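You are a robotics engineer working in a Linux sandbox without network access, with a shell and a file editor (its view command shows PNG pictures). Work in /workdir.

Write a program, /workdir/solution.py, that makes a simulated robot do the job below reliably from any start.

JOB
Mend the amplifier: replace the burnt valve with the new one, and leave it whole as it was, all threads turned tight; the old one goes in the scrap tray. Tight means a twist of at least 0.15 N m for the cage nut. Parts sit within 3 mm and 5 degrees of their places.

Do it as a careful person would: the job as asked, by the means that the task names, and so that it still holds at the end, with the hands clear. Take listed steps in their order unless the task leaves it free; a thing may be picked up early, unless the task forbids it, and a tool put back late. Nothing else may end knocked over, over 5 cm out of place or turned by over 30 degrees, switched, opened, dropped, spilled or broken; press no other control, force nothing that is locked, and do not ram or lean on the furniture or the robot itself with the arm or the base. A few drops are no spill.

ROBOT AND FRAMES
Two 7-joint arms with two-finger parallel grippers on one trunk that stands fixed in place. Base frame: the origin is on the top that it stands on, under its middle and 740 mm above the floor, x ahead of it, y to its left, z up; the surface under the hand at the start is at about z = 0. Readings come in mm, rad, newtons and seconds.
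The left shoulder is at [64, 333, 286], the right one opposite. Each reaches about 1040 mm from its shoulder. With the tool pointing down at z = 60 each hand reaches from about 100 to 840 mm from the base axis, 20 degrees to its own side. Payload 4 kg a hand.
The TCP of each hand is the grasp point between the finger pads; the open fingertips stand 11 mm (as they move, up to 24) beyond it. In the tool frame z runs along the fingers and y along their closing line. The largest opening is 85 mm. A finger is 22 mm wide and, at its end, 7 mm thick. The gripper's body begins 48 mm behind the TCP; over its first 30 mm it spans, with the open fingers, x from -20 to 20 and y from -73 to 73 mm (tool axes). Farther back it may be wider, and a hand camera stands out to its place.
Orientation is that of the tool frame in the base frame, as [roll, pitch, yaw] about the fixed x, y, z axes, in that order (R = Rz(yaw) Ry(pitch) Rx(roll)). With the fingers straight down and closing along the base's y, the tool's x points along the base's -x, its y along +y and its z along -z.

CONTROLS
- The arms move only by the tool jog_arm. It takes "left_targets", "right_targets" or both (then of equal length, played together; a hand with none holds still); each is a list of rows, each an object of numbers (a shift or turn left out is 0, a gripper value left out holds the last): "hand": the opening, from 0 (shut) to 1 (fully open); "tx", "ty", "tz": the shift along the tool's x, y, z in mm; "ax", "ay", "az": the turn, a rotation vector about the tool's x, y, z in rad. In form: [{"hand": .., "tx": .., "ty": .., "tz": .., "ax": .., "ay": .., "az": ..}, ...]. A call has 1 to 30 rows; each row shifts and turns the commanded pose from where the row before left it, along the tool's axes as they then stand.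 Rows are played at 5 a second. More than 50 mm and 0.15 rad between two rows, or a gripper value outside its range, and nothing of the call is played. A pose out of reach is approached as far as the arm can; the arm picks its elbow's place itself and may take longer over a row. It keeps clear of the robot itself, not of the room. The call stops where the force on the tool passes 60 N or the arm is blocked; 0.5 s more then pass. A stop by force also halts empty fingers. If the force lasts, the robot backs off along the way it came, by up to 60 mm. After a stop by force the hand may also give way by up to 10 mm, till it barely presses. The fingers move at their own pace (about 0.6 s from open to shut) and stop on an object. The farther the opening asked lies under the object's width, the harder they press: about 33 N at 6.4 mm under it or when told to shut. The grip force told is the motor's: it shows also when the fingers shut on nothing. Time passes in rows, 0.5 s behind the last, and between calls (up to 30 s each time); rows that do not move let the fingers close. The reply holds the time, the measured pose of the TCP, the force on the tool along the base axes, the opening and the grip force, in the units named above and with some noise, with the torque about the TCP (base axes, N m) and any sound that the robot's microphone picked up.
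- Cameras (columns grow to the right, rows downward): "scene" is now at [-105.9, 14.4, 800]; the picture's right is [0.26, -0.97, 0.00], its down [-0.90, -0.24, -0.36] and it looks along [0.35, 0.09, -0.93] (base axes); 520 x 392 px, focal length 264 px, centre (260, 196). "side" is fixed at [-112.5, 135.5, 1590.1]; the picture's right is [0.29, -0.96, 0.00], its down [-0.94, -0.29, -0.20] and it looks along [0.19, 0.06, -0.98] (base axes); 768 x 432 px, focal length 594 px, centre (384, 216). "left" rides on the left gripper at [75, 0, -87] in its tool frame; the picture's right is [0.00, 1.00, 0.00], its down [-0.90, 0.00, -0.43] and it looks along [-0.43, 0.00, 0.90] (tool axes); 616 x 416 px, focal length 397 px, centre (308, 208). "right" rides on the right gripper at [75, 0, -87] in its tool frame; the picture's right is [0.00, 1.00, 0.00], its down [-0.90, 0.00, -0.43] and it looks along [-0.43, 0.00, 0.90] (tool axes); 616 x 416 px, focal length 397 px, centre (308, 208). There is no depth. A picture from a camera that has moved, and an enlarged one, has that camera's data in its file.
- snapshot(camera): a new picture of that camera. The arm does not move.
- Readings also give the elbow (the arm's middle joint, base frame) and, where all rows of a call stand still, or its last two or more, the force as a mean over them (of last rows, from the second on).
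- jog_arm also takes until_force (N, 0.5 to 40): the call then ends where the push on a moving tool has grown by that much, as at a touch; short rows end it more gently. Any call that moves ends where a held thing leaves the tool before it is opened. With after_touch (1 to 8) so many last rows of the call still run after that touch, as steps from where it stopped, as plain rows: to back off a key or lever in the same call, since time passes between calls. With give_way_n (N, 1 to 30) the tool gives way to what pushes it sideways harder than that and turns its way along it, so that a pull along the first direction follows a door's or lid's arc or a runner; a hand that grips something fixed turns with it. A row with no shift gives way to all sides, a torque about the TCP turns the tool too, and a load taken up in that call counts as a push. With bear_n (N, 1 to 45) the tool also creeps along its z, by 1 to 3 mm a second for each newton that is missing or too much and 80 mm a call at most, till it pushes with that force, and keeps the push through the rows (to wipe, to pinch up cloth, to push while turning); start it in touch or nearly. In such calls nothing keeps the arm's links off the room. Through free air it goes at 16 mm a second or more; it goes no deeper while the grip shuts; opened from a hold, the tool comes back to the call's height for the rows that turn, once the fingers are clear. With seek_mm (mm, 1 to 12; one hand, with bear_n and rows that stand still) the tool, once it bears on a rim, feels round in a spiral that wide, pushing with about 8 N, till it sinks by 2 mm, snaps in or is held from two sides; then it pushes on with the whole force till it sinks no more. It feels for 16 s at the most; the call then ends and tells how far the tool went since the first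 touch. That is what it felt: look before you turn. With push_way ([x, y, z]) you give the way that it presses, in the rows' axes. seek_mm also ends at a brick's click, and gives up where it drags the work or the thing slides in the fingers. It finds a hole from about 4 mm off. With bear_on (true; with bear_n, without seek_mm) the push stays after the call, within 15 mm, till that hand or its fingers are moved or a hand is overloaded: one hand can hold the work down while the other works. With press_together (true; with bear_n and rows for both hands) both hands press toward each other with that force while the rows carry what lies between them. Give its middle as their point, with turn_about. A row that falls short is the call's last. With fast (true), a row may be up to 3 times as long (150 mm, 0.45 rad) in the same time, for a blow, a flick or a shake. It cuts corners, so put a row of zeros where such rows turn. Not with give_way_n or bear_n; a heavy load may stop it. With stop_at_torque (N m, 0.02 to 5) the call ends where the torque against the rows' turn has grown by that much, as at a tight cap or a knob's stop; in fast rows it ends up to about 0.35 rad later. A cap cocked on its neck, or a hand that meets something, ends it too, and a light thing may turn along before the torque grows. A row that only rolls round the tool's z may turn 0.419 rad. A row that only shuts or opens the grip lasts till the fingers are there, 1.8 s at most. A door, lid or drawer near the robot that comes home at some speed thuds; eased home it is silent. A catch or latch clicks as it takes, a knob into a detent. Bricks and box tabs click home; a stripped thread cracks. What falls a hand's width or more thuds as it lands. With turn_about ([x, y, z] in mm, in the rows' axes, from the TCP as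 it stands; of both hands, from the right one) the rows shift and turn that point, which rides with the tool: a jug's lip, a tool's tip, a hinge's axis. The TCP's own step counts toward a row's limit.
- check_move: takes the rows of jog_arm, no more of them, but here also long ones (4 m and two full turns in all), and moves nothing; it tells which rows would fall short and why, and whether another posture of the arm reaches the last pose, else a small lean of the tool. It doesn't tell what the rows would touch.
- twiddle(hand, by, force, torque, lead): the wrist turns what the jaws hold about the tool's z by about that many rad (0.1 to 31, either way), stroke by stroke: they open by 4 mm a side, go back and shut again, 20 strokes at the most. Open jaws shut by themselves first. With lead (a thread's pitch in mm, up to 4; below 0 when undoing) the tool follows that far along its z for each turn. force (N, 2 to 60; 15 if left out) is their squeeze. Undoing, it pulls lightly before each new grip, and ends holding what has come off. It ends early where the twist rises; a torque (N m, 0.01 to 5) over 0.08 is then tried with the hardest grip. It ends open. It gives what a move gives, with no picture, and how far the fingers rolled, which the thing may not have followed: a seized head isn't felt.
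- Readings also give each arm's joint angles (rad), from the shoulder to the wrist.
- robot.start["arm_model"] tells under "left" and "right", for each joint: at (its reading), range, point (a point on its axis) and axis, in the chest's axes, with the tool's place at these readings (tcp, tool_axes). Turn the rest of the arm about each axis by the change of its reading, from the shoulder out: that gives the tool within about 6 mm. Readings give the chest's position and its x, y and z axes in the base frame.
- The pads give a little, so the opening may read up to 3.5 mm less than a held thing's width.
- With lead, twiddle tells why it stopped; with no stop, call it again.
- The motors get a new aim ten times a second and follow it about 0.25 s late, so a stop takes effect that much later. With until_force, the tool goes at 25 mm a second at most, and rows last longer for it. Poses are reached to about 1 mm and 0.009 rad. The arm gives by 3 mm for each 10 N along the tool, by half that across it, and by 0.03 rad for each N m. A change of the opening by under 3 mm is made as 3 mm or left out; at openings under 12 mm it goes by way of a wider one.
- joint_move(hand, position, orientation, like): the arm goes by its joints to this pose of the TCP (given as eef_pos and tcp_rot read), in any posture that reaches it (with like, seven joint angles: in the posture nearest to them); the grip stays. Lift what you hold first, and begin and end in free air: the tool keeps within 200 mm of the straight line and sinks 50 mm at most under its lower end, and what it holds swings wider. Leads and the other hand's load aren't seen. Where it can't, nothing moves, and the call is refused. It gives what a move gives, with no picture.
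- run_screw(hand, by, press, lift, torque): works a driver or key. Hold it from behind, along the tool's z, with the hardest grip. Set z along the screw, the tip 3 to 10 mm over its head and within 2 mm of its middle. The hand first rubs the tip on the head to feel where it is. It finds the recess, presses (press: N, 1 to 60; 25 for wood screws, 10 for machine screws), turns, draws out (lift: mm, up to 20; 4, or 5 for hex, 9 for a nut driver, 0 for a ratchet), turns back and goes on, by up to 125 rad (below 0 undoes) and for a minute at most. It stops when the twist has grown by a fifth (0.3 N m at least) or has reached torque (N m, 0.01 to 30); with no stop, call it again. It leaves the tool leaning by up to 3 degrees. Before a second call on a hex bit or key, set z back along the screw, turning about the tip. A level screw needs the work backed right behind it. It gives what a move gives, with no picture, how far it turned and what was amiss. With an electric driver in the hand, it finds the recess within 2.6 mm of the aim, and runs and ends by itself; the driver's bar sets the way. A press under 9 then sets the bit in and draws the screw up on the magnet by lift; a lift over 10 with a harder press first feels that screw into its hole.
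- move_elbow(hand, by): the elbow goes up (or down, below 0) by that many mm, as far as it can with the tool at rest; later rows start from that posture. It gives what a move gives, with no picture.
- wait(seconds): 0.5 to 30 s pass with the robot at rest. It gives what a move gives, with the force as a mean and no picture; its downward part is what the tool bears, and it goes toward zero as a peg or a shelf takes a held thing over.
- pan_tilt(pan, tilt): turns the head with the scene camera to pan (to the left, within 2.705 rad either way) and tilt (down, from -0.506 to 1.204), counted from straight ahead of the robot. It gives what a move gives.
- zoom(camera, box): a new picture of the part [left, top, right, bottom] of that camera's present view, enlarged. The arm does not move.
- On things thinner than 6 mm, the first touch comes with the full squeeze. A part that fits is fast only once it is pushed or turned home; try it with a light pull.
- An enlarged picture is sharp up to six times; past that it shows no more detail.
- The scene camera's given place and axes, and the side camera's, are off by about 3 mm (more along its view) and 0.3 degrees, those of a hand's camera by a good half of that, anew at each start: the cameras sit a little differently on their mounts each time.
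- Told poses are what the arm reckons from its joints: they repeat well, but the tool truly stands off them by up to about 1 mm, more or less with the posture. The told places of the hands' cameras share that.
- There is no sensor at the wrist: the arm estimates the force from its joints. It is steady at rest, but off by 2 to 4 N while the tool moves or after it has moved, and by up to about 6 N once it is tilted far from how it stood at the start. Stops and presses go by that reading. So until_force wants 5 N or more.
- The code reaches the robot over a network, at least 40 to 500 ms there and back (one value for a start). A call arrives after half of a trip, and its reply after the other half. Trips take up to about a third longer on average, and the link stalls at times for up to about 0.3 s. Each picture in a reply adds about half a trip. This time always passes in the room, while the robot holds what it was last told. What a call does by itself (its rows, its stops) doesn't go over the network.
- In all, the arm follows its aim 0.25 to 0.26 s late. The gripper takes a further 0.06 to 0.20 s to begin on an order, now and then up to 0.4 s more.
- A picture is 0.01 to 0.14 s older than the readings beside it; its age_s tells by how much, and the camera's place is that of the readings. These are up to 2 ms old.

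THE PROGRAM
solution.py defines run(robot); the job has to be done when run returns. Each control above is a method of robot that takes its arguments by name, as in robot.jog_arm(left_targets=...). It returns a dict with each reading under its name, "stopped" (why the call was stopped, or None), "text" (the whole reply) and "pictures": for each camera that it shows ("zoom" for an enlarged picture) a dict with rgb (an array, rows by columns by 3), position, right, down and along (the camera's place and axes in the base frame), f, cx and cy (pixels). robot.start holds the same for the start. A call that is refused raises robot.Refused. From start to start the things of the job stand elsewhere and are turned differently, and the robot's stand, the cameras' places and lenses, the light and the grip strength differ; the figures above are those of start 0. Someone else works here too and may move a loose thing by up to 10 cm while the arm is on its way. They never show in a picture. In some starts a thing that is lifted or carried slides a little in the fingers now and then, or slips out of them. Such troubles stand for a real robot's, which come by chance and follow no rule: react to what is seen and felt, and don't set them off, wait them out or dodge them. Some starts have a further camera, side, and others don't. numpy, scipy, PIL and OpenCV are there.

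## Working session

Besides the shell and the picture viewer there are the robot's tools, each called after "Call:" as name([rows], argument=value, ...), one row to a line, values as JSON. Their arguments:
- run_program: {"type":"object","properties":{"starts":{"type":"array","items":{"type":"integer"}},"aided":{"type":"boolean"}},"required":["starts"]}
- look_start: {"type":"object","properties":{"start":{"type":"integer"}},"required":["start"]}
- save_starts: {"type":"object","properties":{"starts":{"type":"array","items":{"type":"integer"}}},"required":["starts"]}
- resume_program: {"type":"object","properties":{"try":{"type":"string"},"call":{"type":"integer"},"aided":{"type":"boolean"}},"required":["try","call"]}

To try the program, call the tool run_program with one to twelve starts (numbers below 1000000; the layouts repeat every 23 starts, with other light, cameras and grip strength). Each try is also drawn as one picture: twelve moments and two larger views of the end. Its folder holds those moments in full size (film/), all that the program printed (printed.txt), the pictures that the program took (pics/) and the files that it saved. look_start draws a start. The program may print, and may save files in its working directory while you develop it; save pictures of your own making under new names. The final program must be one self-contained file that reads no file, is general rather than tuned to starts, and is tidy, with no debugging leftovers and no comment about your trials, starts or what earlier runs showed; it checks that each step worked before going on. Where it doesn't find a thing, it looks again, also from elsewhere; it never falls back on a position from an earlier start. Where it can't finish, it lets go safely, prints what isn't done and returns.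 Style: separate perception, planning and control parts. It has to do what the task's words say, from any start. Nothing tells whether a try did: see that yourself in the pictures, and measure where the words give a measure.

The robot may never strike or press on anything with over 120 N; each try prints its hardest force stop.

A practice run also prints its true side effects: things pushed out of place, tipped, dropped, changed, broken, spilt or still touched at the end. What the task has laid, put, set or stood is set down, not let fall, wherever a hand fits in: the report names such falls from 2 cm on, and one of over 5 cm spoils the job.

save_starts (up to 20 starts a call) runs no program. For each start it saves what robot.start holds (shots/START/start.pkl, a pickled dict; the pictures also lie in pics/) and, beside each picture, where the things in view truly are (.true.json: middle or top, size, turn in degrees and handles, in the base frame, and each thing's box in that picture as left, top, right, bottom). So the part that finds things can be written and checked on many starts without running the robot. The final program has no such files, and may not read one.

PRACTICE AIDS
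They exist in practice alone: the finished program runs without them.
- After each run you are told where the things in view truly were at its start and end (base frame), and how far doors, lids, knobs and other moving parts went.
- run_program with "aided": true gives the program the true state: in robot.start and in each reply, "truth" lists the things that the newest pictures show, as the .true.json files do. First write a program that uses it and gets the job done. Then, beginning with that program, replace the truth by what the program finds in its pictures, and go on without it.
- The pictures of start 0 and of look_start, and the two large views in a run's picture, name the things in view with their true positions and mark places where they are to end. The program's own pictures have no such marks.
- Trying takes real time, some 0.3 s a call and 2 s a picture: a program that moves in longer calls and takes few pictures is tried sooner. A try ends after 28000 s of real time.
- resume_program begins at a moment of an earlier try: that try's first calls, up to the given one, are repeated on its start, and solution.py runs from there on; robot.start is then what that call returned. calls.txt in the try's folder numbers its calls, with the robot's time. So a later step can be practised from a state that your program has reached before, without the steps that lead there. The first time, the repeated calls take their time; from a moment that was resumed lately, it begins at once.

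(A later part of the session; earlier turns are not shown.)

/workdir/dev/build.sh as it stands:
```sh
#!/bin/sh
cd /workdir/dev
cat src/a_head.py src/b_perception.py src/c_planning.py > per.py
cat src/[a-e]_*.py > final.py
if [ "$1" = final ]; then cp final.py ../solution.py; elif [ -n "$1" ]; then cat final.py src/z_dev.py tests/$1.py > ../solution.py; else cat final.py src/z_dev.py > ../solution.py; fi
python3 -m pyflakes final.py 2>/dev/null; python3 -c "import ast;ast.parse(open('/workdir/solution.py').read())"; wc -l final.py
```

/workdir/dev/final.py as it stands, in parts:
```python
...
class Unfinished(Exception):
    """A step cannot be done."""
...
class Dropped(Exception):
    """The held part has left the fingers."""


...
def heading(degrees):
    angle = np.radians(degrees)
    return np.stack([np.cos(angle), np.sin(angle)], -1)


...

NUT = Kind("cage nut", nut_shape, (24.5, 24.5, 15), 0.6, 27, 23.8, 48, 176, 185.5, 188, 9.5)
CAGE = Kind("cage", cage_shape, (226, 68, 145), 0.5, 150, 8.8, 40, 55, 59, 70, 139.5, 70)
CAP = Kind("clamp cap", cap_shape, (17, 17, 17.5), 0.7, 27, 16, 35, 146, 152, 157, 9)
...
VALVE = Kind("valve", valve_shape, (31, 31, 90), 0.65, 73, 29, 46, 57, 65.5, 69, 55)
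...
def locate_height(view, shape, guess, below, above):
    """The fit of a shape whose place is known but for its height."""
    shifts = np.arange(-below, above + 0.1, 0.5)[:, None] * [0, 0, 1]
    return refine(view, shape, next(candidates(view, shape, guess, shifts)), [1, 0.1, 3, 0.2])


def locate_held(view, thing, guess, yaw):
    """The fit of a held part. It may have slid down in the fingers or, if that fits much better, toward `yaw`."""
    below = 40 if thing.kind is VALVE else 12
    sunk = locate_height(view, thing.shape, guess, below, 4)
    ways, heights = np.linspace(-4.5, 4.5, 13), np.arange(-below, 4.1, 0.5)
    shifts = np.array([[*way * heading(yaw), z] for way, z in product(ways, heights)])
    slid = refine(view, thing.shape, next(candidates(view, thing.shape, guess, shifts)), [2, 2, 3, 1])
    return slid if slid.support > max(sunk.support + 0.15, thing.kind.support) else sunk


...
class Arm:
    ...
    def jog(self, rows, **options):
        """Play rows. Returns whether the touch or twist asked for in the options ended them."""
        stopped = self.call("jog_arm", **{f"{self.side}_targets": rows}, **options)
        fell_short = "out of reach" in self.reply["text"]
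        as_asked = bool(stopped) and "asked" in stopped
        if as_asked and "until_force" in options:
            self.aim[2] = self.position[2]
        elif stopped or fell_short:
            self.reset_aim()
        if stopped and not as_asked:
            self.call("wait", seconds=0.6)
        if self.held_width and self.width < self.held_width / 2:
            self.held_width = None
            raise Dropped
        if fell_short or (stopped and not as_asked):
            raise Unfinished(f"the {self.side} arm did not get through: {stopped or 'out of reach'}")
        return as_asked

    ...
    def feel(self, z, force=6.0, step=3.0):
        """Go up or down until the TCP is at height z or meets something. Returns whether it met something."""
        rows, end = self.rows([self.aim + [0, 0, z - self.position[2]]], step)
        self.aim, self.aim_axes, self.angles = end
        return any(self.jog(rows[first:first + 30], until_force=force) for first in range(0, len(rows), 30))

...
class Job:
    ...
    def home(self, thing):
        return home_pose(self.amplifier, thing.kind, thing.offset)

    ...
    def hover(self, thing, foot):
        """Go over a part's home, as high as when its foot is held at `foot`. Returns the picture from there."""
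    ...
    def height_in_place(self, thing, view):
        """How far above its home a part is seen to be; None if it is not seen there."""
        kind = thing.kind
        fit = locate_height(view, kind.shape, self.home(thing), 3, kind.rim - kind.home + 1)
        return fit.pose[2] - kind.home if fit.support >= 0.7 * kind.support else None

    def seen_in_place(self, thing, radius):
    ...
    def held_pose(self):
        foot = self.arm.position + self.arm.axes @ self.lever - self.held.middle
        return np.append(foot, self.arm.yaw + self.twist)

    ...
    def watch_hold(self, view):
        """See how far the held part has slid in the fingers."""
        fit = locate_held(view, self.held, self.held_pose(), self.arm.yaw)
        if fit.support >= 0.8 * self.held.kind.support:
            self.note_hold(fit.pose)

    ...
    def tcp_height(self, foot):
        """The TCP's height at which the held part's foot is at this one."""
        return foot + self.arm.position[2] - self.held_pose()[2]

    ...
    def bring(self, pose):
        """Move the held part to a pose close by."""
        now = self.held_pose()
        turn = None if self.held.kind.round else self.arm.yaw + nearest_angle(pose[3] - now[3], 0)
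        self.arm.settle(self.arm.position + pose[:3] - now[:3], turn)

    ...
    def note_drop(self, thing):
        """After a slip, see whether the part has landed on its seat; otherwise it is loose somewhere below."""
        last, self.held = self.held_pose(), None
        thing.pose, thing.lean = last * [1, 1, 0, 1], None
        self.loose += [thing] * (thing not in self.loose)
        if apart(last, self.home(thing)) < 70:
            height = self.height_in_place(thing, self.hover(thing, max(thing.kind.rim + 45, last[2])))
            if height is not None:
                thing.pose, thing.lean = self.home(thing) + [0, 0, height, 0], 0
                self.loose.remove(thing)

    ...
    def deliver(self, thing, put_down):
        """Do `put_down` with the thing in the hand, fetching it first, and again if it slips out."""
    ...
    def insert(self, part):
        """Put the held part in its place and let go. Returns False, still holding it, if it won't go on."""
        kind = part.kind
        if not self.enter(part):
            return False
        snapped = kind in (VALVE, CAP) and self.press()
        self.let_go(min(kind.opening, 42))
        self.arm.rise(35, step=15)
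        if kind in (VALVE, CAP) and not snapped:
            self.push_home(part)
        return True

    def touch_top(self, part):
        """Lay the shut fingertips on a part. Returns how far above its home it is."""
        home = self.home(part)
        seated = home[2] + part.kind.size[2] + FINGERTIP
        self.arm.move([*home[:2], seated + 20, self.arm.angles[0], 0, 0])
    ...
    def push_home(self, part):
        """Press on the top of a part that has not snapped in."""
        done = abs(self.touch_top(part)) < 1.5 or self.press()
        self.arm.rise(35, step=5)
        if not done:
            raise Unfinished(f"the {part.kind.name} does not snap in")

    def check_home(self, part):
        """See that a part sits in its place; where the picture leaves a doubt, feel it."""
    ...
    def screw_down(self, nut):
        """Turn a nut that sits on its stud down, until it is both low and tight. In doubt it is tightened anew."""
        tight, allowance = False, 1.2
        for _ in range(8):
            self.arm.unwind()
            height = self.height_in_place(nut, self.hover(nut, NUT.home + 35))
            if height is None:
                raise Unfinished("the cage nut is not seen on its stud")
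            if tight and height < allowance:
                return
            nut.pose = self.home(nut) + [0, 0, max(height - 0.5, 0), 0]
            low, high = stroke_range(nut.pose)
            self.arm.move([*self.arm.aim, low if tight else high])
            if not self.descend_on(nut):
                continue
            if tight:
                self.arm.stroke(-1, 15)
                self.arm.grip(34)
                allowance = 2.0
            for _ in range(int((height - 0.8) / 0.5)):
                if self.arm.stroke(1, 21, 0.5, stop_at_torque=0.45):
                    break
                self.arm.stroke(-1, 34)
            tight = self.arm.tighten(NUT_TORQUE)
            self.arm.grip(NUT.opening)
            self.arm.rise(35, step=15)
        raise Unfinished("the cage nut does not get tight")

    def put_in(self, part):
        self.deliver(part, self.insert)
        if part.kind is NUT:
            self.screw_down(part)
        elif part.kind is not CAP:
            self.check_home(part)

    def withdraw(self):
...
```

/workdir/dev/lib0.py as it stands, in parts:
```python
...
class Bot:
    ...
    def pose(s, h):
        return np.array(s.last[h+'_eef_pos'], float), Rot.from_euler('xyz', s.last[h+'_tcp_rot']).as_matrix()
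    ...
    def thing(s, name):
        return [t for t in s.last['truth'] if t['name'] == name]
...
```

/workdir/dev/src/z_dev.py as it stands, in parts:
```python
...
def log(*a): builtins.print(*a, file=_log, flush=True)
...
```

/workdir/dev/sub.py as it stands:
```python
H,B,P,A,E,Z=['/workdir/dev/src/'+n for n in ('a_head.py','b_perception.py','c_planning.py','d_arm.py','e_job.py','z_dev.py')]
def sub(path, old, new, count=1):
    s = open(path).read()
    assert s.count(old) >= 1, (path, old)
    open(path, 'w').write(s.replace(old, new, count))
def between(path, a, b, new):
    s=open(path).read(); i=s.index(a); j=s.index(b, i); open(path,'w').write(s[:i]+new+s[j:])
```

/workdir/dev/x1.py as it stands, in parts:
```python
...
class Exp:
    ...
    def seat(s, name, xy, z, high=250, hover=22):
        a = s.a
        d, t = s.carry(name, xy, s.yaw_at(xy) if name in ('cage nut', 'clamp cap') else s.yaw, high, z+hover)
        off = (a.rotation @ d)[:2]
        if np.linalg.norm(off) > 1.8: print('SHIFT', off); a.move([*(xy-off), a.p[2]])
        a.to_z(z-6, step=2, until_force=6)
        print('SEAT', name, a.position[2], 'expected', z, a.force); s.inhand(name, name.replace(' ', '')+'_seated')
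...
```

```bash
cd /workdir/dev && sed -n 1,262p src/c_planning.py; cat slip.sh; ls tests
```

```text
# ======================================================================================================
# Planning
# ======================================================================================================

RIGHT_SHOULDER = np.array([64.0, -333.0, 286.0])
LEFT_SHOULDER = np.array([64.0, 333.0, 286.0])
WRIST = 310.0               # from the TCP back to the wrist joint
CAMERA = np.array([75.0, 0.0, -87.0])   # in the tool's frame
FULL_OPENING = 85.0
FINGERTIP = 24.0            # how far the nearly shut fingers reach beyond the TCP
CRUISE = 250.0              # at this height the fingertips pass over everything
SHELF_X, SHELF_Z = 340.0, 315.0     # farther out than this, the TCP stays that low: a shelf hangs there
FARTHEST = 525.0            # farther out than this, the open hand nears the wall
STROKE = 3.2                # rad that the hand turns a nut with one grip
LEAST_TILT, GREATEST_TILT = -45, 65     # beyond these, the hand would touch the table
ROOMY = 12.0                # with less clearance than this, the hand feels its way
ASKEW_WIDTH = 21.0          # about how wide a nut or cap is that is held at any odd angle

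Box = namedtuple("Box", "pose size")

# A way to pick a thing up. Set down with the hand at `tilt_after`, the thing has the lean `lean_after`.
Grasp = namedtuple("Grasp", "yaw tilt width opening gap tilt_after lean_after merit")


def attitude(yaw, tilt=0.0, roll=0.0):
    """Tool axes: fingers down, the camera toward `yaw`, the fingers then tipped that way by `tilt`."""
    cos, sin = heading(tilt)
    return about_z(yaw) @ [[cos, 0, sin], [0, -1, 0], [sin, 0, -cos]] @ about_z(roll)


def within_reach(tcp, angles):
    wrist = tcp - WRIST * attitude(*angles)[:, 2]
    return 249 < np.linalg.norm(wrist - RIGHT_SHOULDER) < 700


def greatest_yaw(place):
    """How far the camera may swing round a place before it nears the left shoulder."""
    return bearing(LEFT_SHOULDER[:2] - place[:2]) - 42 if apart(LEFT_SHOULDER, place) < 210 else 175.0


def stroke_range(place):
    return greatest_yaw(place) - np.degrees(STROKE), greatest_yaw(place)


def home_pose(amplifier, kind, offset):
    return shifted(amplifier, offset, z=kind.home)


def working_yaw(kind, home, tilt=0.0):
    """The hand's yaw at a part's place in the amplifier. A tilted hand turns its camera off the studs."""
    if tilt:
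        return home[3] - 35
    return min(home[3], greatest_yaw(home)) if kind in (NUT, CAP) else home[3]


def surroundings(free):
    """The trunk, the right arm's foot, and the wall behind the far edge of the table."""
    wall = MAP_POINTS[free.sum(1) > 30, 0, 0].max() + 5
    return [Box(np.zeros(4), (110, 110, 800)), Box(np.array([*RIGHT_SHOULDER[:2], 0, 0]), (85, 85, 340)),
            Box(np.array([wall + 100, 0, 0, 0]), (200, 2000, 800))]


def amplifier_boxes(amplifier, closed):
    """The deck, the transformers, the studs, and the cage or what stands under it."""
    inside = [(226, 68, 176), (69, 9, 200)] if closed else [(152, 34, 165)]
    return ([Box(shifted(amplifier, y=-43), (260, 184, 55)), Box(shifted(amplifier, y=-97), (228, 66, 122))]
            + [Box(shifted(amplifier, offset), (6, 6, 191)) for offset in (-STUD, STUD)]
            + [Box(amplifier, size) for size in inside])


def boxes_of(thing):
    length, width, height = thing.kind.size
    if thing.kind is TRAY:
        return ([Box(shifted(thing.pose, x=side * (length / 2 - 2)), (4, width, height)) for side in (-1, 1)]
                + [Box(shifted(thing.pose, y=side * (width / 2 - 2)), (length, 4, height)) for side in (-1, 1)])
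    return [Box(thing.pose, thing.kind.size)]


def top_of(box):
    return box.pose[2] + box.size[2]


def distance_to(box, points):
    """From points to a box that stands on the table."""
    local = (points - [*box.pose[:2], 0]) @ about_z(box.pose[3])
    limits = [box.size[0] / 2, box.size[1] / 2, top_of(box)]
    return np.linalg.norm(np.maximum(np.abs(local) - limits, 0), axis=-1)


def level_gap(box, places, kind):
    """The level gap between a box and a part at these places, its length lying along y."""
    length, width, _ = kind.size
    spine = [np.insert(places + [0, y], 2, 0, axis=-1) for y in np.linspace(-0.5, 0.5, 7) * (length - width)]
    return distance_to(box, np.array(spine)).min(0) - width / 2


def resting_places(view, pixel, boxes):
    """Where a small thing seen at a pixel may lie: on the table, or on top of a broad box."""
    places = []
    for z in {0} | {top_of(box) for box in boxes if min(box.size[:2]) > 40 and top_of(box) < view.eye[2] - 80}:
        place = view.meets(pixel, z + 10) * [1, 1, 0]
        below = max([0] + [top_of(box) for box in boxes if distance_to(box, place) == 0])
        if below == z:
            places.append(np.array([*place[:2], z, 0]))
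    return places


def clearance(tcp, angles, opening, boxes):
    """The least gap between the hand, taken as a set of balls, and the boxes."""
    half = opening / 2
    finger = [(x, half + y, z, radius) for x in (-6, 6) for y, z, radius in ((3, 19, 5), (6, 7, 7), (6, -10, 8))]
    linkage = [(0, half + 12, -30, 14), (0, half / 2 + 36, -50, 14), (0, 59, -72, 14), (0, 20, -60, 20),
               (0, 22, -88, 21), (18, 18, -116, 14), (-18, 18, -116, 14), (62, 34, -156, 19)]
    body = [(-42, 0, -97, 17), (-42, 0, -112, 17), (81, 0, -100, 21), (58, 0, -115, 12), (62, 0, -156, 19)]
    wrist = [(0, 0, -z, 38 if z < 250 else 50) for z in np.arange(135, WRIST + 1, 25)]
    balls = np.vstack([np.multiply(finger + linkage, [1, side, 1, 1]) for side in (-1, 1)] + [body, wrist])
    centres = tcp + balls[:, :3] @ attitude(*angles).T
    return min((distance_to(box, centres) - balls[:, 3]).min() for box in boxes)


def by_ends(thing, yaw):
    """Whether the hand at this yaw would pinch a long part's handle by its ends."""
    return not thing.kind.round and abs(heading(yaw - thing.pose[3])[0]) < 0.5


def grasp_point(thing, yaw, tilt):
    """The TCP's place. On a low thing, the fingertips' lower corner stays just off the ground."""
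    kind, along = thing.kind, attitude(yaw, tilt)[:, 2]
    if not kind.round:
        deeper = 6 if kind is CAGE and by_ends(thing, yaw) else 0
        return thing.pose[:3] + thing.middle - (kind.grip - kind.middle - deeper) * along
    if not thing.lean and (not tilt or kind is VALVE):
        return thing.pose[:3] + [0, 0, kind.grip]
    sine = heading(tilt)[1]
    return thing.pose[:3] + [*6 * sine * heading(yaw), 1.5 + 11 * abs(sine)] - FINGERTIP * along


def grasp_opening(thing, tcp, angles, width, boxes):
    """The usual opening if there is room for it, else a narrow one; and the hand's clearance with it."""
    narrow = width + 10 + width // 35 * 2.5
    for opening in (narrow if thing.lean and thing.kind.round else max(thing.kind.opening, narrow), narrow):
        gap = clearance(tcp, angles, opening, boxes)
        if gap > ROOMY:
            break
    return opening, gap


def in_sight(thing, tcp, angles, boxes):
    target = thing.pose[:3] + (thing.middle if thing.tumbled else [0, 0, 20])
    sight = np.linspace(target, tcp + attitude(*angles) @ CAMERA, 16)
    return all(distance_to(box, sight).min() > 0 for box in boxes)


def grasp_choices(thing):
    """Yaws and tilts of the hand, each with the thing's lean away from that yaw (None if held askew)."""
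    kind, yaw = thing.kind, thing.pose[3]
    tilts = (0, 12, 30, 45, 60, -12, -30, LEAST_TILT)
    if thing.toppled:       # pinched lightly by the handle's ends, it swings upright as it is lifted
        return [(yaw + turn, tilt, tilt) for turn in (-90, 90) for tilt in (0, -12, 12)]
    if not kind.round:
        pitch, roll = thing.lean or (0, 0)
        across = [(yaw, -pitch, -pitch), (yaw + 180, pitch, pitch)]
        ends = [(yaw + 90, roll, roll), (yaw - 90, -roll, -roll)]
        return across * (abs(roll) <= max(abs(pitch), 10)) + ends * (abs(pitch) <= max(abs(roll), 10))
    if kind is VALVE and thing.lean:
        return [(yaw, 0, -90), (yaw + 180, 0, 90), (yaw + 180, GREATEST_TILT, 90)]
    if kind is VALVE:
        return [(yaw, tilt, 0) for yaw in range(0, 166, 15) for tilt in (0, -6, -12, -18, -24)]
    if thing.lean == 90:
        return [(yaw + turn, tilt, {0: -90, 180: 90}.get(turn)) for turn in range(0, 360, 30) for tilt in tilts]
    return [(yaw, tilt, thing.lean * (1 if tilt > 0 else -1)) for yaw in range(0, 360, 15) for tilt in tilts]


def turning(kind, tilt, lean):
    """The hand's tilt at which a thing gripped in this way is most nearly upright, and its lean then."""
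    greatest = 0 if kind is VALVE else GREATEST_TILT
    options = [(0, 90)] if lean is None else [(tilt - lean + after, abs(after)) for after in (0, 90, -90, 180, -180)]
    return next(option for option in options if LEAST_TILT <= option[0] <= greatest)


def grasps(thing, boxes, failed=()):
    """The ways to pick a loose thing up, the best first: clear of its neighbours, and setting it upright."""
    kind, found = thing.kind, []
    middle_yaw = bearing(thing.pose[:2] - RIGHT_SHOULDER[:2]) + 90
    for yaw, tilt, lean in grasp_choices(thing):
        yaw = nearest_angle(yaw, middle_yaw, 360)
        width = ASKEW_WIDTH if lean is None else kind.handle if by_ends(thing, yaw) else kind.width
        tcp = grasp_point(thing, yaw, tilt)
        opening, gap = grasp_opening(thing, tcp, (yaw, tilt), width, boxes)
        if gap < -3 or abs(yaw - middle_yaw) > 165 or not within_reach(tcp, (yaw, tilt)):
            continue
        tilt_after, lean_after = turning(kind, tilt, lean)
        merit = (min(gap, ROOMY) + 5 * min(gap - 4, 0) - 0.03 * abs(yaw - 90) - 0.1 * abs(tilt_after)
                 - 5 * (abs(tilt) > 5) - 6 * by_ends(thing, yaw) - lean_after / 5
                 - 3 * (lean is None) * abs(heading(2 * (yaw - thing.pose[3]))[1])
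                 - 15 * sum(abs(yaw - other.yaw) < 25 and abs(tilt - other.tilt) < 15 for other in failed))
        found.append(Grasp(yaw, tilt, width, opening, gap, tilt_after, lean_after, merit))
    return sorted(found, key=lambda grasp: -grasp.merit)


def placings(thing, grasp, boxes):
    """Yaws at which the hand can set a thing down at its spot for a better grasp, each with the thing then."""
    turn = nearest_angle(thing.pose[3] - grasp.yaw, 0, 360)
    if thing.lean != 90 and thing.kind.round:
        turn = 180 * (grasp.tilt_after < grasp.tilt)
    rated = []
    for yaw in range(0, 181, 15) if thing.kind.round else (0, 180) if by_ends(thing, grasp.yaw) else (90,):
        after = replace(thing, pose=np.array([*thing.spot[:3], yaw + turn]), lean=grasp.lean_after)
        tcp, angles = grasp_point(after, yaw, grasp.tilt_after), (yaw, grasp.tilt_after)
        gap, sequels = clearance(tcp, angles, grasp.width + 12, boxes), grasps(after, boxes)
        if gap > 0 and sequels and sequels[0].lean_after < max(after.lean, 90) and within_reach(tcp, angles):
            merit = min(gap, 20) + sequels[0].merit - 0.03 * abs(yaw - 90) - 0.01 * abs(yaw - grasp.yaw)
            rated.append((merit, yaw, after))
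    return [entry[1:] for entry in sorted(rated, key=lambda entry: -entry[0])]


def parking_poses(kind, free, boxes):
    """Places on the bare table, handy for the right arm, with room for the part and the hand, the best first."""
    wish = {CAGE: (485, -30), CLAMP: (400, -330)}.get(kind, (430, -220))
    length, width, height = kind.size
    room = MAP_PITCH * ndimage.distance_transform_edt(np.pad(free, 1))[1:-1, 1:-1]
    room = ndimage.minimum_filter1d(room, 1 + int((length - width) / MAP_PITCH), axis=1) - width / 2
    lack = np.maximum(55 - room, 0)
    for box in boxes:
        gap = level_gap(box, MAP_POINTS, kind)
        lack += np.maximum((90 if max(height, box.size[2]) > 60 else 42) - gap, 0)
        room = np.minimum(room, gap)
    reach = np.linalg.norm(MAP_POINTS - RIGHT_SHOULDER[:2], axis=-1)
    usable = (room > 18) & (reach > 270) & (reach < 600) & (MAP_POINTS[..., 0] <= FARTHEST)
    cost = np.where(usable, np.linalg.norm(MAP_POINTS - wish, axis=-1) + 8 * lack, np.inf)
    poses = []
    while len(poses) < 10 and cost.min() < np.inf:
        poses.append(np.array([*MAP_POINTS[np.unravel_index(cost.argmin(), cost.shape)], 0, 90]))
        cost[np.linalg.norm(MAP_POINTS - poses[-1][:2], axis=-1) < 70] = np.inf
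    return poses


def route(start, goal, height):
    """Positions from start to goal by way of a height, which is given up under the shelf."""
    def raised(point):
        return [*point[:2], height if point[0] <= SHELF_X else min(height, SHELF_Z)]

    points = [raised(start), raised(goal), list(goal)]
    outer = max(start, goal, key=lambda point: point[0])
    if height > SHELF_Z and outer[0] > SHELF_X:
        points.insert(1, [SHELF_X, outer[1], height])
    return points


def low_route(start, goal, kind, hang, boxes):
    """Positions from start to goal on which a part, its foot `hang` under the TCP, just clears the boxes."""
    places = np.linspace(start[:2], goal[:2], 2 + int(apart(start, goal) / 30))
    foot = np.full(len(places), 40.0)
    for box in (box for box in boxes if top_of(box) < CRUISE):
        under_part = level_gap(box, places, kind) < (30 if kind.round else 45)
        under_hand = distance_to(box, np.insert(places, 2, 0, axis=1)) < 130
        foot = np.max([foot, under_part * (top_of(box) + 14), under_hand * (top_of(box) - hang - 25)], axis=0)
    spacings = np.linalg.norm(places[:, None] - places, axis=-1)
    heights = hang + (foot - 1.5 * np.maximum(spacings - 31, 0)).max(1)
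    return np.column_stack([places, np.where(places[:, 0] > SHELF_X, np.minimum(heights, SHELF_Z), heights)])


#!/bin/sh
# slip.sh "PLAN dict" seed
cd /workdir/dev && ./build.sh slip && python3 - "$1" "${2:-0}" <<'PY'
import sys
s=open('/workdir/solution.py').read().replace('PLAN_PLACEHOLDER', sys.argv[1]+'\nSEED = '+sys.argv[2])
open('/workdir/solution.py','w').write(s)
PY
cage.py
drop.py
hand.py
slip.py
wall.py
```

```bash
cd /workdir/dev && cp ../solution.py old/solution_051.py && python3 - <<'EOF'
from sub import *
sub(H, '"""The held part has left the fingers."""', '"""A part has left the fingers, or has fallen off its seat."""')
sub(H, '0.6, 27, 23.8, 48, 176, 185.5, 188, 9.5)', '0.6, 27, 23.8, 48, 176, 184, 188, 9.5)')
sub(B, '''    """The fit of a held part. It may have slid down in the fingers or, if that fits much better, toward `yaw`."""
    below = 40 if thing.kind is VALVE else 12
    sunk = locate_height(view, thing.shape, guess, below, 4)
''', '''    """The fit of a held part. If it has slid at all, then down or, if that fits much better, also toward `yaw`."""
    below = 40 if thing.kind is VALVE else 12
    sunk = locate_height(view, thing.shape, guess, below, 4)
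    if abs(sunk.pose[2] - guess[2]) < 2:
        return sunk
''')
sub(E, '''        return fit.pose[2] - kind.home if fit.support >= 0.7 * kind.support else None
''', '''        return fit.pose[2] - kind.home if fit.support >= (1 if kind is NUT else 0.7) * kind.support else None
''')
sub(E, '''        last, self.held = self.held_pose(), None
''', '''        last, self.held = self.held_pose() if self.held else self.home(thing), None
''')
sub(E, '''        """Put the held part in its place and let go. Returns False, still holding it, if it won't go on."""
''', '''        """Put the held part in its place and make it fast. Returns False, still holding it, if it won't go on."""
''')
sub(E, '''            self.push_home(part)
        return True
''', '''            self.push_home(part)
        if kind is NUT:
            self.screw_down(part)
        elif kind is not CAP:
            self.check_home(part)
        return True
''')
sub(E, '''                raise Unfinished("the cage nut is not seen on its stud")
''', '''                raise Dropped
''')
sub(E, '''        self.deliver(part, self.insert)
        if part.kind is NUT:
            self.screw_down(part)
        elif part.kind is not CAP:
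            self.check_home(part)
''', '''        self.deliver(part, self.insert)
''')
EOF
cat > tests/offstud.py <<'EOF'

# test: the nuts only; each is first let go beside its stud
_steps = Job.steps
def steps(s):
    st = _steps(s)
    return st[:3] + st[-2:]
Job.steps = steps
_enter = Job.enter; _done = set()
def enter(s, part):
    if part.kind is not NUT or id(part) in _done: return _enter(s, part)
    _done.add(id(part))
    rng = np.random.default_rng(int(abs(s.amplifier[0]*1000+part.offset)))
    off = heading(rng.uniform(0, 360))*rng.uniform(2.5, 4)
    s.watch_hold(s.hover(part, NUT.rim+25)); home = s.home(part)
    s.bring(np.array([*(home[:2]+off), NUT.rim+6, home[3]]))
    s.arm.feel(s.tcp_height(NUT.home-8), force=6, step=2)
    log('INJECT', off, s.held_pose())
    return True
Job.enter = enter
EOF
./build.sh offstud; awk 'length>120' final.py
```

```text
1809 final.py
```

Call:
run_program(starts=[84,85,86,87,88,89,90,91], aided=true)

```text
start 84: the program ran to its end; ended at 852 s after 355 calls; force stops 0; side effects: none; picture: runs/053_start84/film.png
truly, at the start (base frame, mm): amplifier chassis middle [204.0, 78.0, 94.0], turned -90.0 degrees; valve cage middle [161.0, 78.0, 128.0], turned -90.0 degrees; new valve middle [265.0, -171.0, 55.0], turned -162.0 degrees; cage nut middle [160.0, 174.0, 184.0], turned -90.0 degrees; cage nut middle [162.0, -18.0, 184.0], turned -90.0 degrees; scrap tray top [53.0, -171.0, 2.0], turned -89.0 degrees; valve stand middle [274.0, -200.0, 11.0], turned -72.0 degrees
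truly, at the end (base frame, mm): amplifier chassis middle [204.0, 78.0, 94.0], turned -90.0 degrees; valve cage middle [161.0, 78.0, 127.0], turned -90.0 degrees; new valve middle [265.0, -171.0, 55.0], turned -162.0 degrees; cage nut middle [161.0, 174.0, 183.0], turned -31.0 degrees; cage nut middle [162.0, -18.0, 183.0], turned 94.0 degrees; scrap tray top [53.0, -171.0, 2.0], turned -89.0 degrees; valve stand middle [274.0, -200.0, 11.0], turned -72.0 degrees; scrap tray middle [53.0, -171.0, 18.0], turned -89.0 degrees; amplifier leaflet middle [463.0, 466.0, 133.0], turned -90.0 degrees
The amplifier is mended.

start 85: the program ran to its end; ended at 1067 s after 450 calls; force stops 0; side effects: none; picture: runs/053_start85/film.png
truly, at the start (base frame, mm): amplifier chassis middle [170.0, 85.0, 94.0], turned -83.0 degrees; valve cage middle [127.0, 79.0, 128.0], turned -83.0 degrees; new valve middle [336.0, -5.0, 55.0], turned 169.0 degrees; cage nut middle [115.0, 175.0, 184.0], turned -83.0 degrees; cage nut middle [140.0, -16.0, 184.0], turned -83.0 degrees; scrap tray top [39.0, -174.0, 2.0], turned -68.0 degrees; valve stand middle [331.0, -35.0, 11.0], turned -101.0 degrees
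truly, at the end (base frame, mm): amplifier chassis middle [170.0, 85.0, 94.0], turned -83.0 degrees; valve cage middle [128.0, 79.0, 127.0], turned -83.0 degrees; new valve middle [336.0, -4.0, 55.0], turned 168.0 degrees; cage nut middle [115.0, 175.0, 183.0], turned -7.0 degrees; cage nut middle [140.0, -16.0, 183.0], turned 83.0 degrees; scrap tray top [39.0, -174.0, 2.0], turned -68.0 degrees; valve stand middle [330.0, -33.0, 11.0], turned -102.0 degrees; amplifier leaflet middle [401.0, 508.0, 133.0], turned -83.0 degrees; scrap tray middle [39.0, -174.0, 18.0], turned -68.0 degrees
The amplifier is mended.

start 86: the program ran to its end; ended at 864 s after 354 calls; force stops 0; side effects: none; picture: runs/053_start86/film.png
truly, at the start (base frame, mm): amplifier chassis middle [209.0, 110.0, 94.0], turned -96.0 degrees; valve cage middle [167.0, 114.0, 128.0], turned -96.0 degrees; new valve middle [263.0, -95.0, 55.0], turned 159.0 degrees; cage nut middle [176.0, 210.0, 184.0], turned -96.0 degrees; cage nut middle [157.0, 19.0, 184.0], turned -96.0 degrees; scrap tray top [87.0, -180.0, 2.0], turned -93.0 degrees; valve stand middle [252.0, -123.0, 11.0], turned -111.0 degrees
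truly, at the end (base frame, mm): amplifier chassis middle [209.0, 110.0, 94.0], turned -96.0 degrees; valve cage middle [167.0, 114.0, 128.0], turned -96.0 degrees; new valve middle [263.0, -95.0, 55.0], turned 159.0 degrees; cage nut middle [176.0, 210.0, 184.0], turned 167.0 degrees; cage nut middle [157.0, 19.0, 183.0], turned -88.0 degrees; scrap tray top [87.0, -180.0, 2.0], turned -93.0 degrees; valve stand middle [252.0, -123.0, 11.0], turned -111.0 degrees; scrap tray middle [87.0, -180.0, 18.0], turned -93.0 degrees; amplifier leaflet middle [483.0, 493.0, 133.0], turned -90.0 degrees
The amplifier is mended.

start 87: the program ran to its end; ended at 883 s after 378 calls; force stops 0; side effects: none; picture: runs/053_start87/film.png
truly, at the start (base frame, mm): amplifier chassis middle [195.0, 115.0, 94.0], turned -92.0 degrees; valve cage middle [152.0, 117.0, 128.0], turned -92.0 degrees; new valve middle [260.0, -88.0, 55.0], turned -164.0 degrees; cage nut middle [155.0, 213.0, 184.0], turned -92.0 degrees; cage nut middle [148.0, 21.0, 184.0], turned -92.0 degrees; scrap tray top [75.0, -159.0, 2.0], turned -78.0 degrees
truly, at the end (base frame, mm): amplifier chassis middle [195.0, 115.0, 94.0], turned -92.0 degrees; valve cage middle [152.0, 117.0, 128.0], turned -92.0 degrees; new valve middle [262.0, -88.0, 55.0], turned -166.0 degrees; cage nut middle [155.0, 213.0, 184.0], turned 39.0 degrees; cage nut middle [148.0, 21.0, 183.0], turned 91.0 degrees; scrap tray top [75.0, -159.0, 2.0], turned -78.0 degrees; valve stand middle [270.0, -117.0, 11.0], turned -76.0 degrees; scrap tray middle [75.0, -159.0, 18.0], turned -78.0 degrees; amplifier leaflet middle [451.0, 576.0, 133.0], turned -91.0 degrees
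The amplifier is mended.

start 88: the program ran to its end; ended at 364 s after 145 calls; force stops 0; side effects: none; picture: runs/053_start88/film.png
truly, at the start (base frame, mm): amplifier chassis middle [202.0, 85.0, 94.0], turned -114.0 degrees; valve cage middle [162.0, 102.0, 128.0], turned -114.0 degrees; new valve middle [246.0, -141.0, 55.0], turned 164.0 degrees; cage nut middle [201.0, 190.0, 184.0], turned -114.0 degrees; cage nut middle [124.0, 14.0, 184.0], turned -114.0 degrees; scrap tray top [31.0, -180.0, 2.0], turned -84.0 degrees; valve stand middle [238.0, -170.0, 11.0], turned -106.0 degrees
truly, at the end (base frame, mm): amplifier chassis middle [202.0, 85.0, 94.0], turned -114.0 degrees; valve cage middle [162.0, 102.0, 128.0], turned -114.0 degrees; new valve middle [246.0, -141.0, 55.0], turned 164.0 degrees; cage nut middle [211.0, 176.0, 188.0], turned 68.0 degrees; cage nut middle [470.0, -245.0, 8.0], turned -16.0 degrees; scrap tray top [31.0, -180.0, 2.0], turned -84.0 degrees; valve stand middle [238.0, -170.0, 11.0], turned -106.0 degrees; scrap tray middle [31.0, -180.0, 18.0], turned -84.0 degrees; amplifier leaflet middle [458.0, 509.0, 133.0], turned -99.0 degrees
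Stopped: the cage nut lies where the hand cannot get at it. Not done: put back a cage nut; put back a cage nut.

start 89: the program ran to its end; ended at 931 s after 430 calls; force stops 0; side effects: none; picture: runs/053_start89/film.png
truly, at the start (base frame, mm): amplifier chassis middle [177.0, 113.0, 94.0], turned -90.0 degrees; valve cage middle [134.0, 114.0, 128.0], turned -90.0 degrees; new valve middle [377.0, -50.0, 55.0], turned 149.0 degrees; cage nut middle [134.0, 210.0, 184.0], turned -90.0 degrees; cage nut middle [133.0, 18.0, 184.0], turned -90.0 degrees; scrap tray top [74.0, -174.0, 2.0], turned -94.0 degrees; valve stand middle [361.0, -76.0, 11.0], turned -121.0 degrees
truly, at the end (base frame, mm): amplifier chassis middle [177.0, 113.0, 94.0], turned -90.0 degrees; valve cage middle [134.0, 114.0, 128.0], turned -90.0 degrees; new valve middle [377.0, -50.0, 55.0], turned 149.0 degrees; cage nut middle [134.0, 210.0, 183.0], turned 37.0 degrees; cage nut middle [134.0, 18.0, 183.0], turned 35.0 degrees; scrap tray top [74.0, -174.0, 2.0], turned -94.0 degrees; valve stand middle [361.0, -76.0, 11.0], turned -121.0 degrees; scrap tray middle [74.0, -174.0, 18.0], turned -94.0 degrees; amplifier leaflet middle [453.0, 528.0, 133.0], turned -90.0 degrees
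The amplifier is mended.

start 90: the program ran to its end; ended at 467 s after 190 calls; force stops 0; side effects: none; picture: runs/053_start90/film.png
truly, at the start (base frame, mm): amplifier chassis middle [192.0, 120.0, 94.0], turned -72.0 degrees; valve cage middle [151.0, 107.0, 128.0], turned -72.0 degrees; new valve middle [179.0, -135.0, 55.0], turned -170.0 degrees; cage nut middle [122.0, 198.0, 184.0], turned -72.0 degrees; cage nut middle [180.0, 15.0, 184.0], turned -72.0 degrees; scrap tray top [61.0, -152.0, 2.0], turned -91.0 degrees; valve stand middle [184.0, -165.0, 11.0], turned -80.0 degrees
truly, at the end (base frame, mm): amplifier chassis middle [192.0, 120.0, 94.0], turned -72.0 degrees; valve cage middle [151.0, 107.0, 128.0], turned -72.0 degrees; new valve middle [179.0, -135.0, 55.0], turned -170.0 degrees; cage nut middle [110.0, 194.0, 188.0], turned 96.0 degrees; cage nut middle [470.0, -243.0, 8.0], turned 20.0 degrees; scrap tray top [61.0, -152.0, 2.0], turned -91.0 degrees; valve stand middle [184.0, -165.0, 11.0], turned -80.0 degrees; scrap tray middle [61.0, -152.0, 18.0], turned -91.0 degrees; amplifier leaflet middle [452.0, 480.0, 133.0], turned -94.0 degrees
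Stopped: the cage nut lies where the hand cannot get at it. Not done: put back a cage nut; put back a cage nut.

start 91: the program ran to its end; ended at 410 s after 186 calls; force stops 0; side effects: none; picture: runs/053_start91/film.png
truly, at the start (base frame, mm): amplifier chassis middle [214.0, 108.0, 94.0], turned -107.0 degrees; valve cage middle [173.0, 120.0, 128.0], turned -107.0 degrees; new valve middle [285.0, -131.0, 55.0], turned -176.0 degrees; cage nut middle [201.0, 212.0, 184.0], turned -107.0 degrees; cage nut middle [145.0, 28.0, 184.0], turned -107.0 degrees; scrap tray top [90.0, -175.0, 2.0], turned -87.0 degrees; valve stand middle [287.0, -161.0, 11.0], turned -86.0 degrees; amplifier leaflet middle [464.0, 467.0, 133.0], turned -89.0 degrees
truly, at the end (base frame, mm): amplifier chassis middle [214.0, 108.0, 94.0], turned -107.0 degrees; valve cage middle [173.0, 120.0, 128.0], turned -107.0 degrees; new valve middle [285.0, -131.0, 55.0], turned -176.0 degrees; cage nut middle [198.0, 192.0, 188.0], turned -13.0 degrees; cage nut middle [471.0, -244.0, 8.0], turned -16.0 degrees; scrap tray top [90.0, -175.0, 2.0], turned -87.0 degrees; valve stand middle [287.0, -161.0, 11.0], turned -86.0 degrees; scrap tray middle [90.0, -175.0, 18.0], turned -87.0 degrees; amplifier leaflet middle [464.0, 467.0, 133.0], turned -89.0 degrees
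Stopped: the cage nut lies where the hand cannot get at it. Not done: put back a cage nut; put back a cage nut.
```

```bash
cd /workdir/dev && ./build.sh final && cp -r src old/src_053 && md5sum ../solution.py && for s in 88 90 91; do echo "=== $s"; f=../runs/053_start$s/log.txt; n=$(grep -n INJECT $f | tail -1 | cut -d: -f1); sed -n "$n,\$p" $f | grep -v -E "jog_arm|snapshot|zoom|FIT locate pic.* chassis" | cut -c1-230 | head -40; done
```

```text
1809 final.py
04d0ae3f69c4e474cf44220c3b3baa6a  ../solution.py
=== 88
INJECT [ 1.5 -2.7] [202.  188.7 187.5  40.3]
CALL screw_down (<cage nut [ 364.7 -200.7    0.    64.2] lean=0>)
FIT locate_height pic21 nut_shape (3, 13) d=[ 0.  0. -5. -0.] -> [200.9 190.8 171.   66.5] s=0.40 truth-fit=[ 10.1 -14.8   0. ] tilt 90
RAISE screw_down Dropped 
CALL note_drop (<cage nut [ 364.7 -200.7    0.    64.2] lean=0>)
FIT locate_height pic22 nut_shape (3, 13) d=[-0.2  0.  -5.6 -0. ] -> [200.7 190.8 170.4  66.5] s=0.38 truth-fit=[ 10.3 -14.8   0.6] tilt 90
CALL pick_up (<cage nut [200.9 190.8   0.   66.5] lean=None>)
CALL find (<cage nut [200.9 190.8   0.   66.5] lean=None>)
CALL identify (<cage nut [200.9 190.8   0.   66.5] lean=None>)
RET identify False 
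  #135 check_move {} every row is in reach
CALL sightings (<cage nut [200.9 190.8   0.   66.5] lean=None>)
REC pic23 cage nut -> [130.6 129.9  55.  -23.6] s=0.69 m=34 lean=90 truth-fit=[ 80.4  46.1 116. ] tilt 90
REC pic23 cage nut -> [111.3  87.8  55.  156. ] s=0.87 m=65 lean=90 truth-fit=[ 99.7  88.2 116. ] tilt 90
REC pic23 cage nut -> [212.3 176.1 176.  -23. ] s=0.75 m=51 lean=90 truth-fit=[-1.3 -0.1 -5. ] tilt 90
REC pic23 cage nut -> [213.3 101.   55.   -5.2] s=0.62 m=25 lean=90 truth-fit=[ -2.3  75.  116. ] tilt 90
REC pic24 cage nut -> [109.4  77.5  55.  -23.5] s=0.71 m=37 lean=90 truth-fit=[101.6  98.5 116. ] tilt 90
REC pic25 cage nut -> [131.7 128.9  55.  -23.4] s=0.72 m=40 lean=90 truth-fit=[ 79.3  47.1 116. ] tilt 90
REC pic26 cage nut -> [212.3 175.8 176.  -23.8] s=0.71 m=43 lean=90 truth-fit=[-1.3  0.2 -5. ] tilt 90
REC pic27 cage nut -> [250.6 104.5 122.  192.8] s=0.61 m=19 lean=90 truth-fit=[-39.6  71.5  49. ] tilt 90
RET sightings (([131.7 128.9  55.  -23.4] s=0.72, 90), ([212.3 175.8 176.  -23.8] s=0.71, 90)) 
CALL identify (<cage nut [131.7 128.9  55.  -23.4] lean=90>)
  #142 check_move {} every row is in reach
REC pic28 cage nut -> [148.6 125.4  55.  244.4] s=0.65 m=26 lean=90 truth-fit=[ 62.4  50.6 116. ] tilt 90
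RET identify True 
CALL reach_for (<cage nut [148.6 125.4  55.  244.4] lean=90>, ())
RAISE reach_for Unreachable the cage nut lies where the hand cannot get at it
RAISE pick_up Unreachable the cage nut lies where the hand cannot get at it
RAISE put_in Unreachable the cage nut lies where the hand cannot get at it
CALL withdraw ()
END 364.3 mount [ 0.8 -0.6  1.8] [-0.   0.1  0.2] amp [162.5 102.8   0.   66.5]
=== 90
INJECT [-2.7 -1. ] [120.9 196.8 187.9 -18.2]
CALL screw_down (<cage nut [ 443.3 -147.6    0.     0. ] lean=0>)
FIT locate_height pic31 nut_shape (3, 13) d=[-0.1  0.  -4.6 -0. ] -> [122.9 198.1 171.4 107.3] s=0.50 truth-fit=[-12.9  -4.1   4.6] tilt 90
RAISE screw_down Dropped 
CALL note_drop (<cage nut [ 443.3 -147.6    0.     0. ] lean=0>)
FIT locate_height pic32 nut_shape (3, 13) d=[-0.3  0.  -6.2 -0. ] -> [122.7 198.1 169.8 107.3] s=0.49 truth-fit=[-12.7  -4.1   6.2] tilt 90
CALL pick_up (<cage nut [123.  198.1   0.  107.3] lean=None>)
CALL find (<cage nut [123.  198.1   0.  107.3] lean=None>)
CALL identify (<cage nut [123.  198.1   0.  107.3] lean=None>)
RET identify False 
  #157 check_move {} every row is in reach
CALL sightings (<cage nut [123.  198.1   0.  107.3] lean=None>)
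REC pic33 cage nut -> [353.9 281.8  -0.   82.8] s=0.80 m=61 lean=90 truth-fit=[-243.9  -87.8  176. ] tilt 90
REC pic33 cage nut -> [ 87.4 218.3  55.  109.2] s=0.65 m=25 lean=90 truth-fit=[ 22.6 -24.3 121. ] tilt 90
REC pic33 cage nut -> [107.6 194.  176.  186.2] s=0.70 m=40 lean=90 truth-fit=[ 2.4  0.  -0. ] tilt 90
REC pic33 cage nut -> [141.3  82.9 176.    0. ] s=0.26 m=-34 lean=0 truth-fit=[-31.3 111.1  -0. ] tilt 90
REC pic33 cage nut -> [142.5 114.3 176.  192.6] s=0.43 m=-15 lean=90 truth-fit=[-32.5  79.7  -0. ] tilt 90
REC pic33 cage nut -> [139.5  10.   55.   30.1] s=0.65 m=24 lean=90 truth-fit=[-29.5 184.  121. ] tilt 90
REC pic34 cage nut -> [363.3 278.9   0.   86.6] s=0.60 m=18 lean=90 truth-fit=[-253.3  -84.9  176. ] tilt 90
REC pic35 cage nut -> [107.5 193.8 176.  185.8] s=0.68 m=36 lean=90 truth-fit=[ 2.5  0.2 -0. ] tilt 90
REC pic36 cage nut -> [ 81.2 208.8  55.  -36.4] s=0.51 m=1 lean=90 truth-fit=[ 28.8 -14.8 121. ] tilt 90
REC pic37 cage nut -> [ 75.  208.5   0.  -46.4] s=0.49 m=-2 lean=90 truth-fit=[ 35.  -14.5 176. ] tilt 90
RET sightings (([107.5 193.8 176.  185.8] s=0.68, 90), ([363.3 278.9   0.   86.6] s=0.60, 90)) 
CALL identify (<cage nut [107.5 193.8 176.  185.8] lean=90>)
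  #164 check_move {} every row is in reach
REC pic38 cage nut -> [ 35.9 208.8  -0.   93.4] s=0.79 m=60 lean=90 truth-fit=[ 74.1 -14.8 176. ] tilt 90
REC pic38 cage nut -> [108.6 193.7 176.  184.9] s=0.78 m=58 lean=90 truth-fit=[1.4 0.3 0. ] tilt 90
RET identify True 
CALL reach_for (<cage nut [ 35.9 208.8  -0.   93.4] lean=90>, ())
  #167 check_move {'right hand would fall short': 'row 5, 6, 7, 8, 9, 10, 11, 12 (row 5: the arm would meet the other arm; short by 8.0 mm and 0.314 rad; another posture of the arm reaches the last pose)'} right hand would fall sh
  #168 check_move {'right hand would fall short': 'row 5, 6, 7, 8, 9, 10, 11, 12, 13 (row 5: the arm would meet the other arm; short by 6.0 mm and 0.227 rad; another posture of the arm reaches the last pose)'} right hand would fal
  #169 check_move {'right hand would fall short': 'row 5, 6, 7, 8, 9, 10, 11, 12, 13 (row 5: the arm would meet the other arm; short by 7.0 mm and 0.262 rad; another posture of the arm reaches the last pose)'} right hand would fal
  #170 check_move {'right hand would fall short': 'row 5, 6, 7, 8, 9, 10, 11, 12, 13 (row 5: the arm would meet the other arm; short by 4.0 mm and 0.192 rad; another posture of the arm reaches the last pose)'} right hand would fal
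  #171 check_move {'right hand would fall short': 'row 2, 3, 4, 5, 6, 7 (row 2: the arm would meet the other arm; short by 8.0 mm and 0.07 rad; another posture of the arm reaches the last pose)'} right hand would fall short: row 2
  #172 check_move {'right hand would fall short': 'row 2, 3, 4, 5, 6, 7 (row 2: the arm would meet the other arm; short by 7.0 mm and 0.07 rad; another posture of the arm reaches the last pose)'} right hand would fall short: row 2
  #173 check_move {'right hand would fall short': 'row 3, 4, 5, 6, 7 (row 3: the arm would meet the other arm; short by 21.0 mm and 0.279 rad; another posture of the arm reaches the last pose)'} right hand would fall short: row 3,
  #174 check_move {'right hand would fall short': 'row 5, 6, 7, 8, 9, 10, 11 (row 5: the arm would meet the other arm; short by 9.0 mm and 0.297 rad; no clear posture reaches the last pose from here; it does with the tool turned b
  #175 check_move {'right hand would fall short': 'row 3, 4, 5, 6, 7, 8, 9, 10, 11, 12 (row 3: the arm would meet the other arm; short by 7.0 mm and 0.227 rad; no clear posture reaches the last pose from here; it does with the too
  #176 check_move {'right hand would fall short': 'row 3, 4, 5, 6, 7, 8, 9, 10, 11, 12 (row 3: the arm would meet the other arm; short by 8.0 mm and 0.244 rad; no clear posture reaches the last pose from here; it does with the too
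  #177 check_move {'right hand would fall short': 'row 5, 6, 7, 8, 9, 10, 11, 12, 13 (row 5: the arm would meet the other arm; short by 7.0 mm and 0.314 rad; another posture of the arm reaches the last pose)'} right hand would fal
=== 91
INJECT [-0.9 -3.8] [199.8 206.9 188.5  50.6]
CALL screw_down (<cage nut [ 476.5 -314.7    0.    67.1] lean=0>)
FIT locate_height pic21 nut_shape (3, 13) d=[ 0.3  0.  -5.7  0. ] -> [200.8 211.5 170.3  73.3] s=0.47 truth-fit=[ -2.8 -19.5   1.7] tilt 90
RAISE screw_down Dropped 
CALL note_drop (<cage nut [ 476.5 -314.7    0.    67.1] lean=0>)
FIT locate_height pic22 nut_shape (3, 13) d=[ 0.1  0.  -5.6  0. ] -> [200.6 211.5 170.4  73.3] s=0.53 truth-fit=[ -2.6 -19.5   1.6] tilt 90
CALL pick_up (<cage nut [200.5 211.5   0.   73.3] lean=None>)
CALL find (<cage nut [200.5 211.5   0.   73.3] lean=None>)
CALL identify (<cage nut [200.5 211.5   0.   73.3] lean=None>)
RET identify False 
  #132 check_move {} every row is in reach
CALL sightings (<cage nut [200.5 211.5   0.   73.3] lean=None>)
REC pic23 cage nut -> [389.3 256.5  -0.   77.6] s=0.67 m=30 lean=90 truth-fit=[-191.3  -64.5  172. ] tilt 90
REC pic23 cage nut -> [ 89.7  -6.6  -0.  162.9] s=0.82 m=65 lean=90 truth-fit=[108.3 198.6 172. ] tilt 90
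REC pic23 cage nut -> [ 95.5  39.   55.  162.2] s=0.71 m=43 lean=90 truth-fit=[102.5 153.  117. ] tilt 90
REC pic23 cage nut -> [259.7 136.7 122.  199.3] s=0.62 m=21 lean=90 truth-fit=[-61.7  55.3  50. ] tilt 90
REC pic24 cage nut -> [ 95.    3.1  -0.  -17.1] s=0.68 m=32 lean=90 truth-fit=[103.  188.9 172. ] tilt 90
REC pic25 cage nut -> [381.7 257.   -0.   81.9] s=0.44 m=-11 lean=90 truth-fit=[-183.7  -65.   172. ] tilt 90
REC pic26 cage nut -> [104.5  35.1  55.  -16.5] s=0.60 m=18 lean=90 truth-fit=[ 93.5 156.9 117. ] tilt 90
REC pic27 cage nut -> [ 63.  287.9   0.  282.6] s=0.52 m=3 lean=90 truth-fit=[135.  -95.9 172. ] tilt 90
RET sightings (([ 95.    3.1  -0.  -17.1] s=0.68, 90), ([104.5  35.1  55.  -16.5] s=0.60, 90)) 
CALL identify (<cage nut [ 95.    3.1  -0.  -17.1] lean=90>)
RET identify False 
CALL identify (<cage nut [104.5  35.1  55.  -16.5] lean=90>)
RET identify False 
  #139 check_move {} every row is in reach
CALL sightings (<cage nut [104.5  35.1  55.  -16.5] lean=90>)
REC pic28 cage nut -> [269.1 111.5 122.  162.2] s=0.61 m=20 lean=90 truth-fit=[-71.1  80.5  50. ] tilt 90
REC pic28 cage nut -> [269.8  99.7 122.  -15.9] s=0.53 m=7 lean=90 truth-fit=[-71.8  92.3  50. ] tilt 90
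REC pic28 cage nut -> [202.7 188.5 176.  265.3] s=0.64 m=29 lean=90 truth-fit=[-4.7  3.5 -4. ] tilt 90
REC pic28 cage nut -> [184.8 144.2 176.  302.5] s=0.43 m=-15 lean=90 truth-fit=[13.2 47.8 -4. ] tilt 90
REC pic28 cage nut -> [181.  138.6 176.    0. ] s=0.38 m=-17 lean=0 truth-fit=[17.  53.4 -4. ] tilt 90
REC pic29 cage nut -> [-56.6  29.3   0.  303.8] s=0.46 m=-7 lean=90 truth-fit=[254.6 162.7 172. ] tilt 90
REC pic30 cage nut -> [197.9 189.1 176.  257.1] s=0.75 m=51 lean=90 truth-fit=[ 0.1  2.9 -4. ] tilt 90
REC pic31 cage nut -> [266.4 102.4 122.  165.5] s=0.54 m=8 lean=90 truth-fit=[-68.4  89.6  50. ] tilt 90
REC pic32 cage nut -> [273.6 101.2 122.   -7.5] s=0.53 m=6 lean=90 truth-fit=[-75.6  90.8  50. ] tilt 90
RET sightings () 
  #146 check_move {} every row is in reach
CALL sightings (<cage nut [104.5  35.1  55.  -16.5] lean=90>)
REC pic33 cage nut -> [400.8 254.8  -0.  260.9] s=0.63 m=27 lean=90 truth-fit=[-202.8  -62.8  172. ] tilt 90
```

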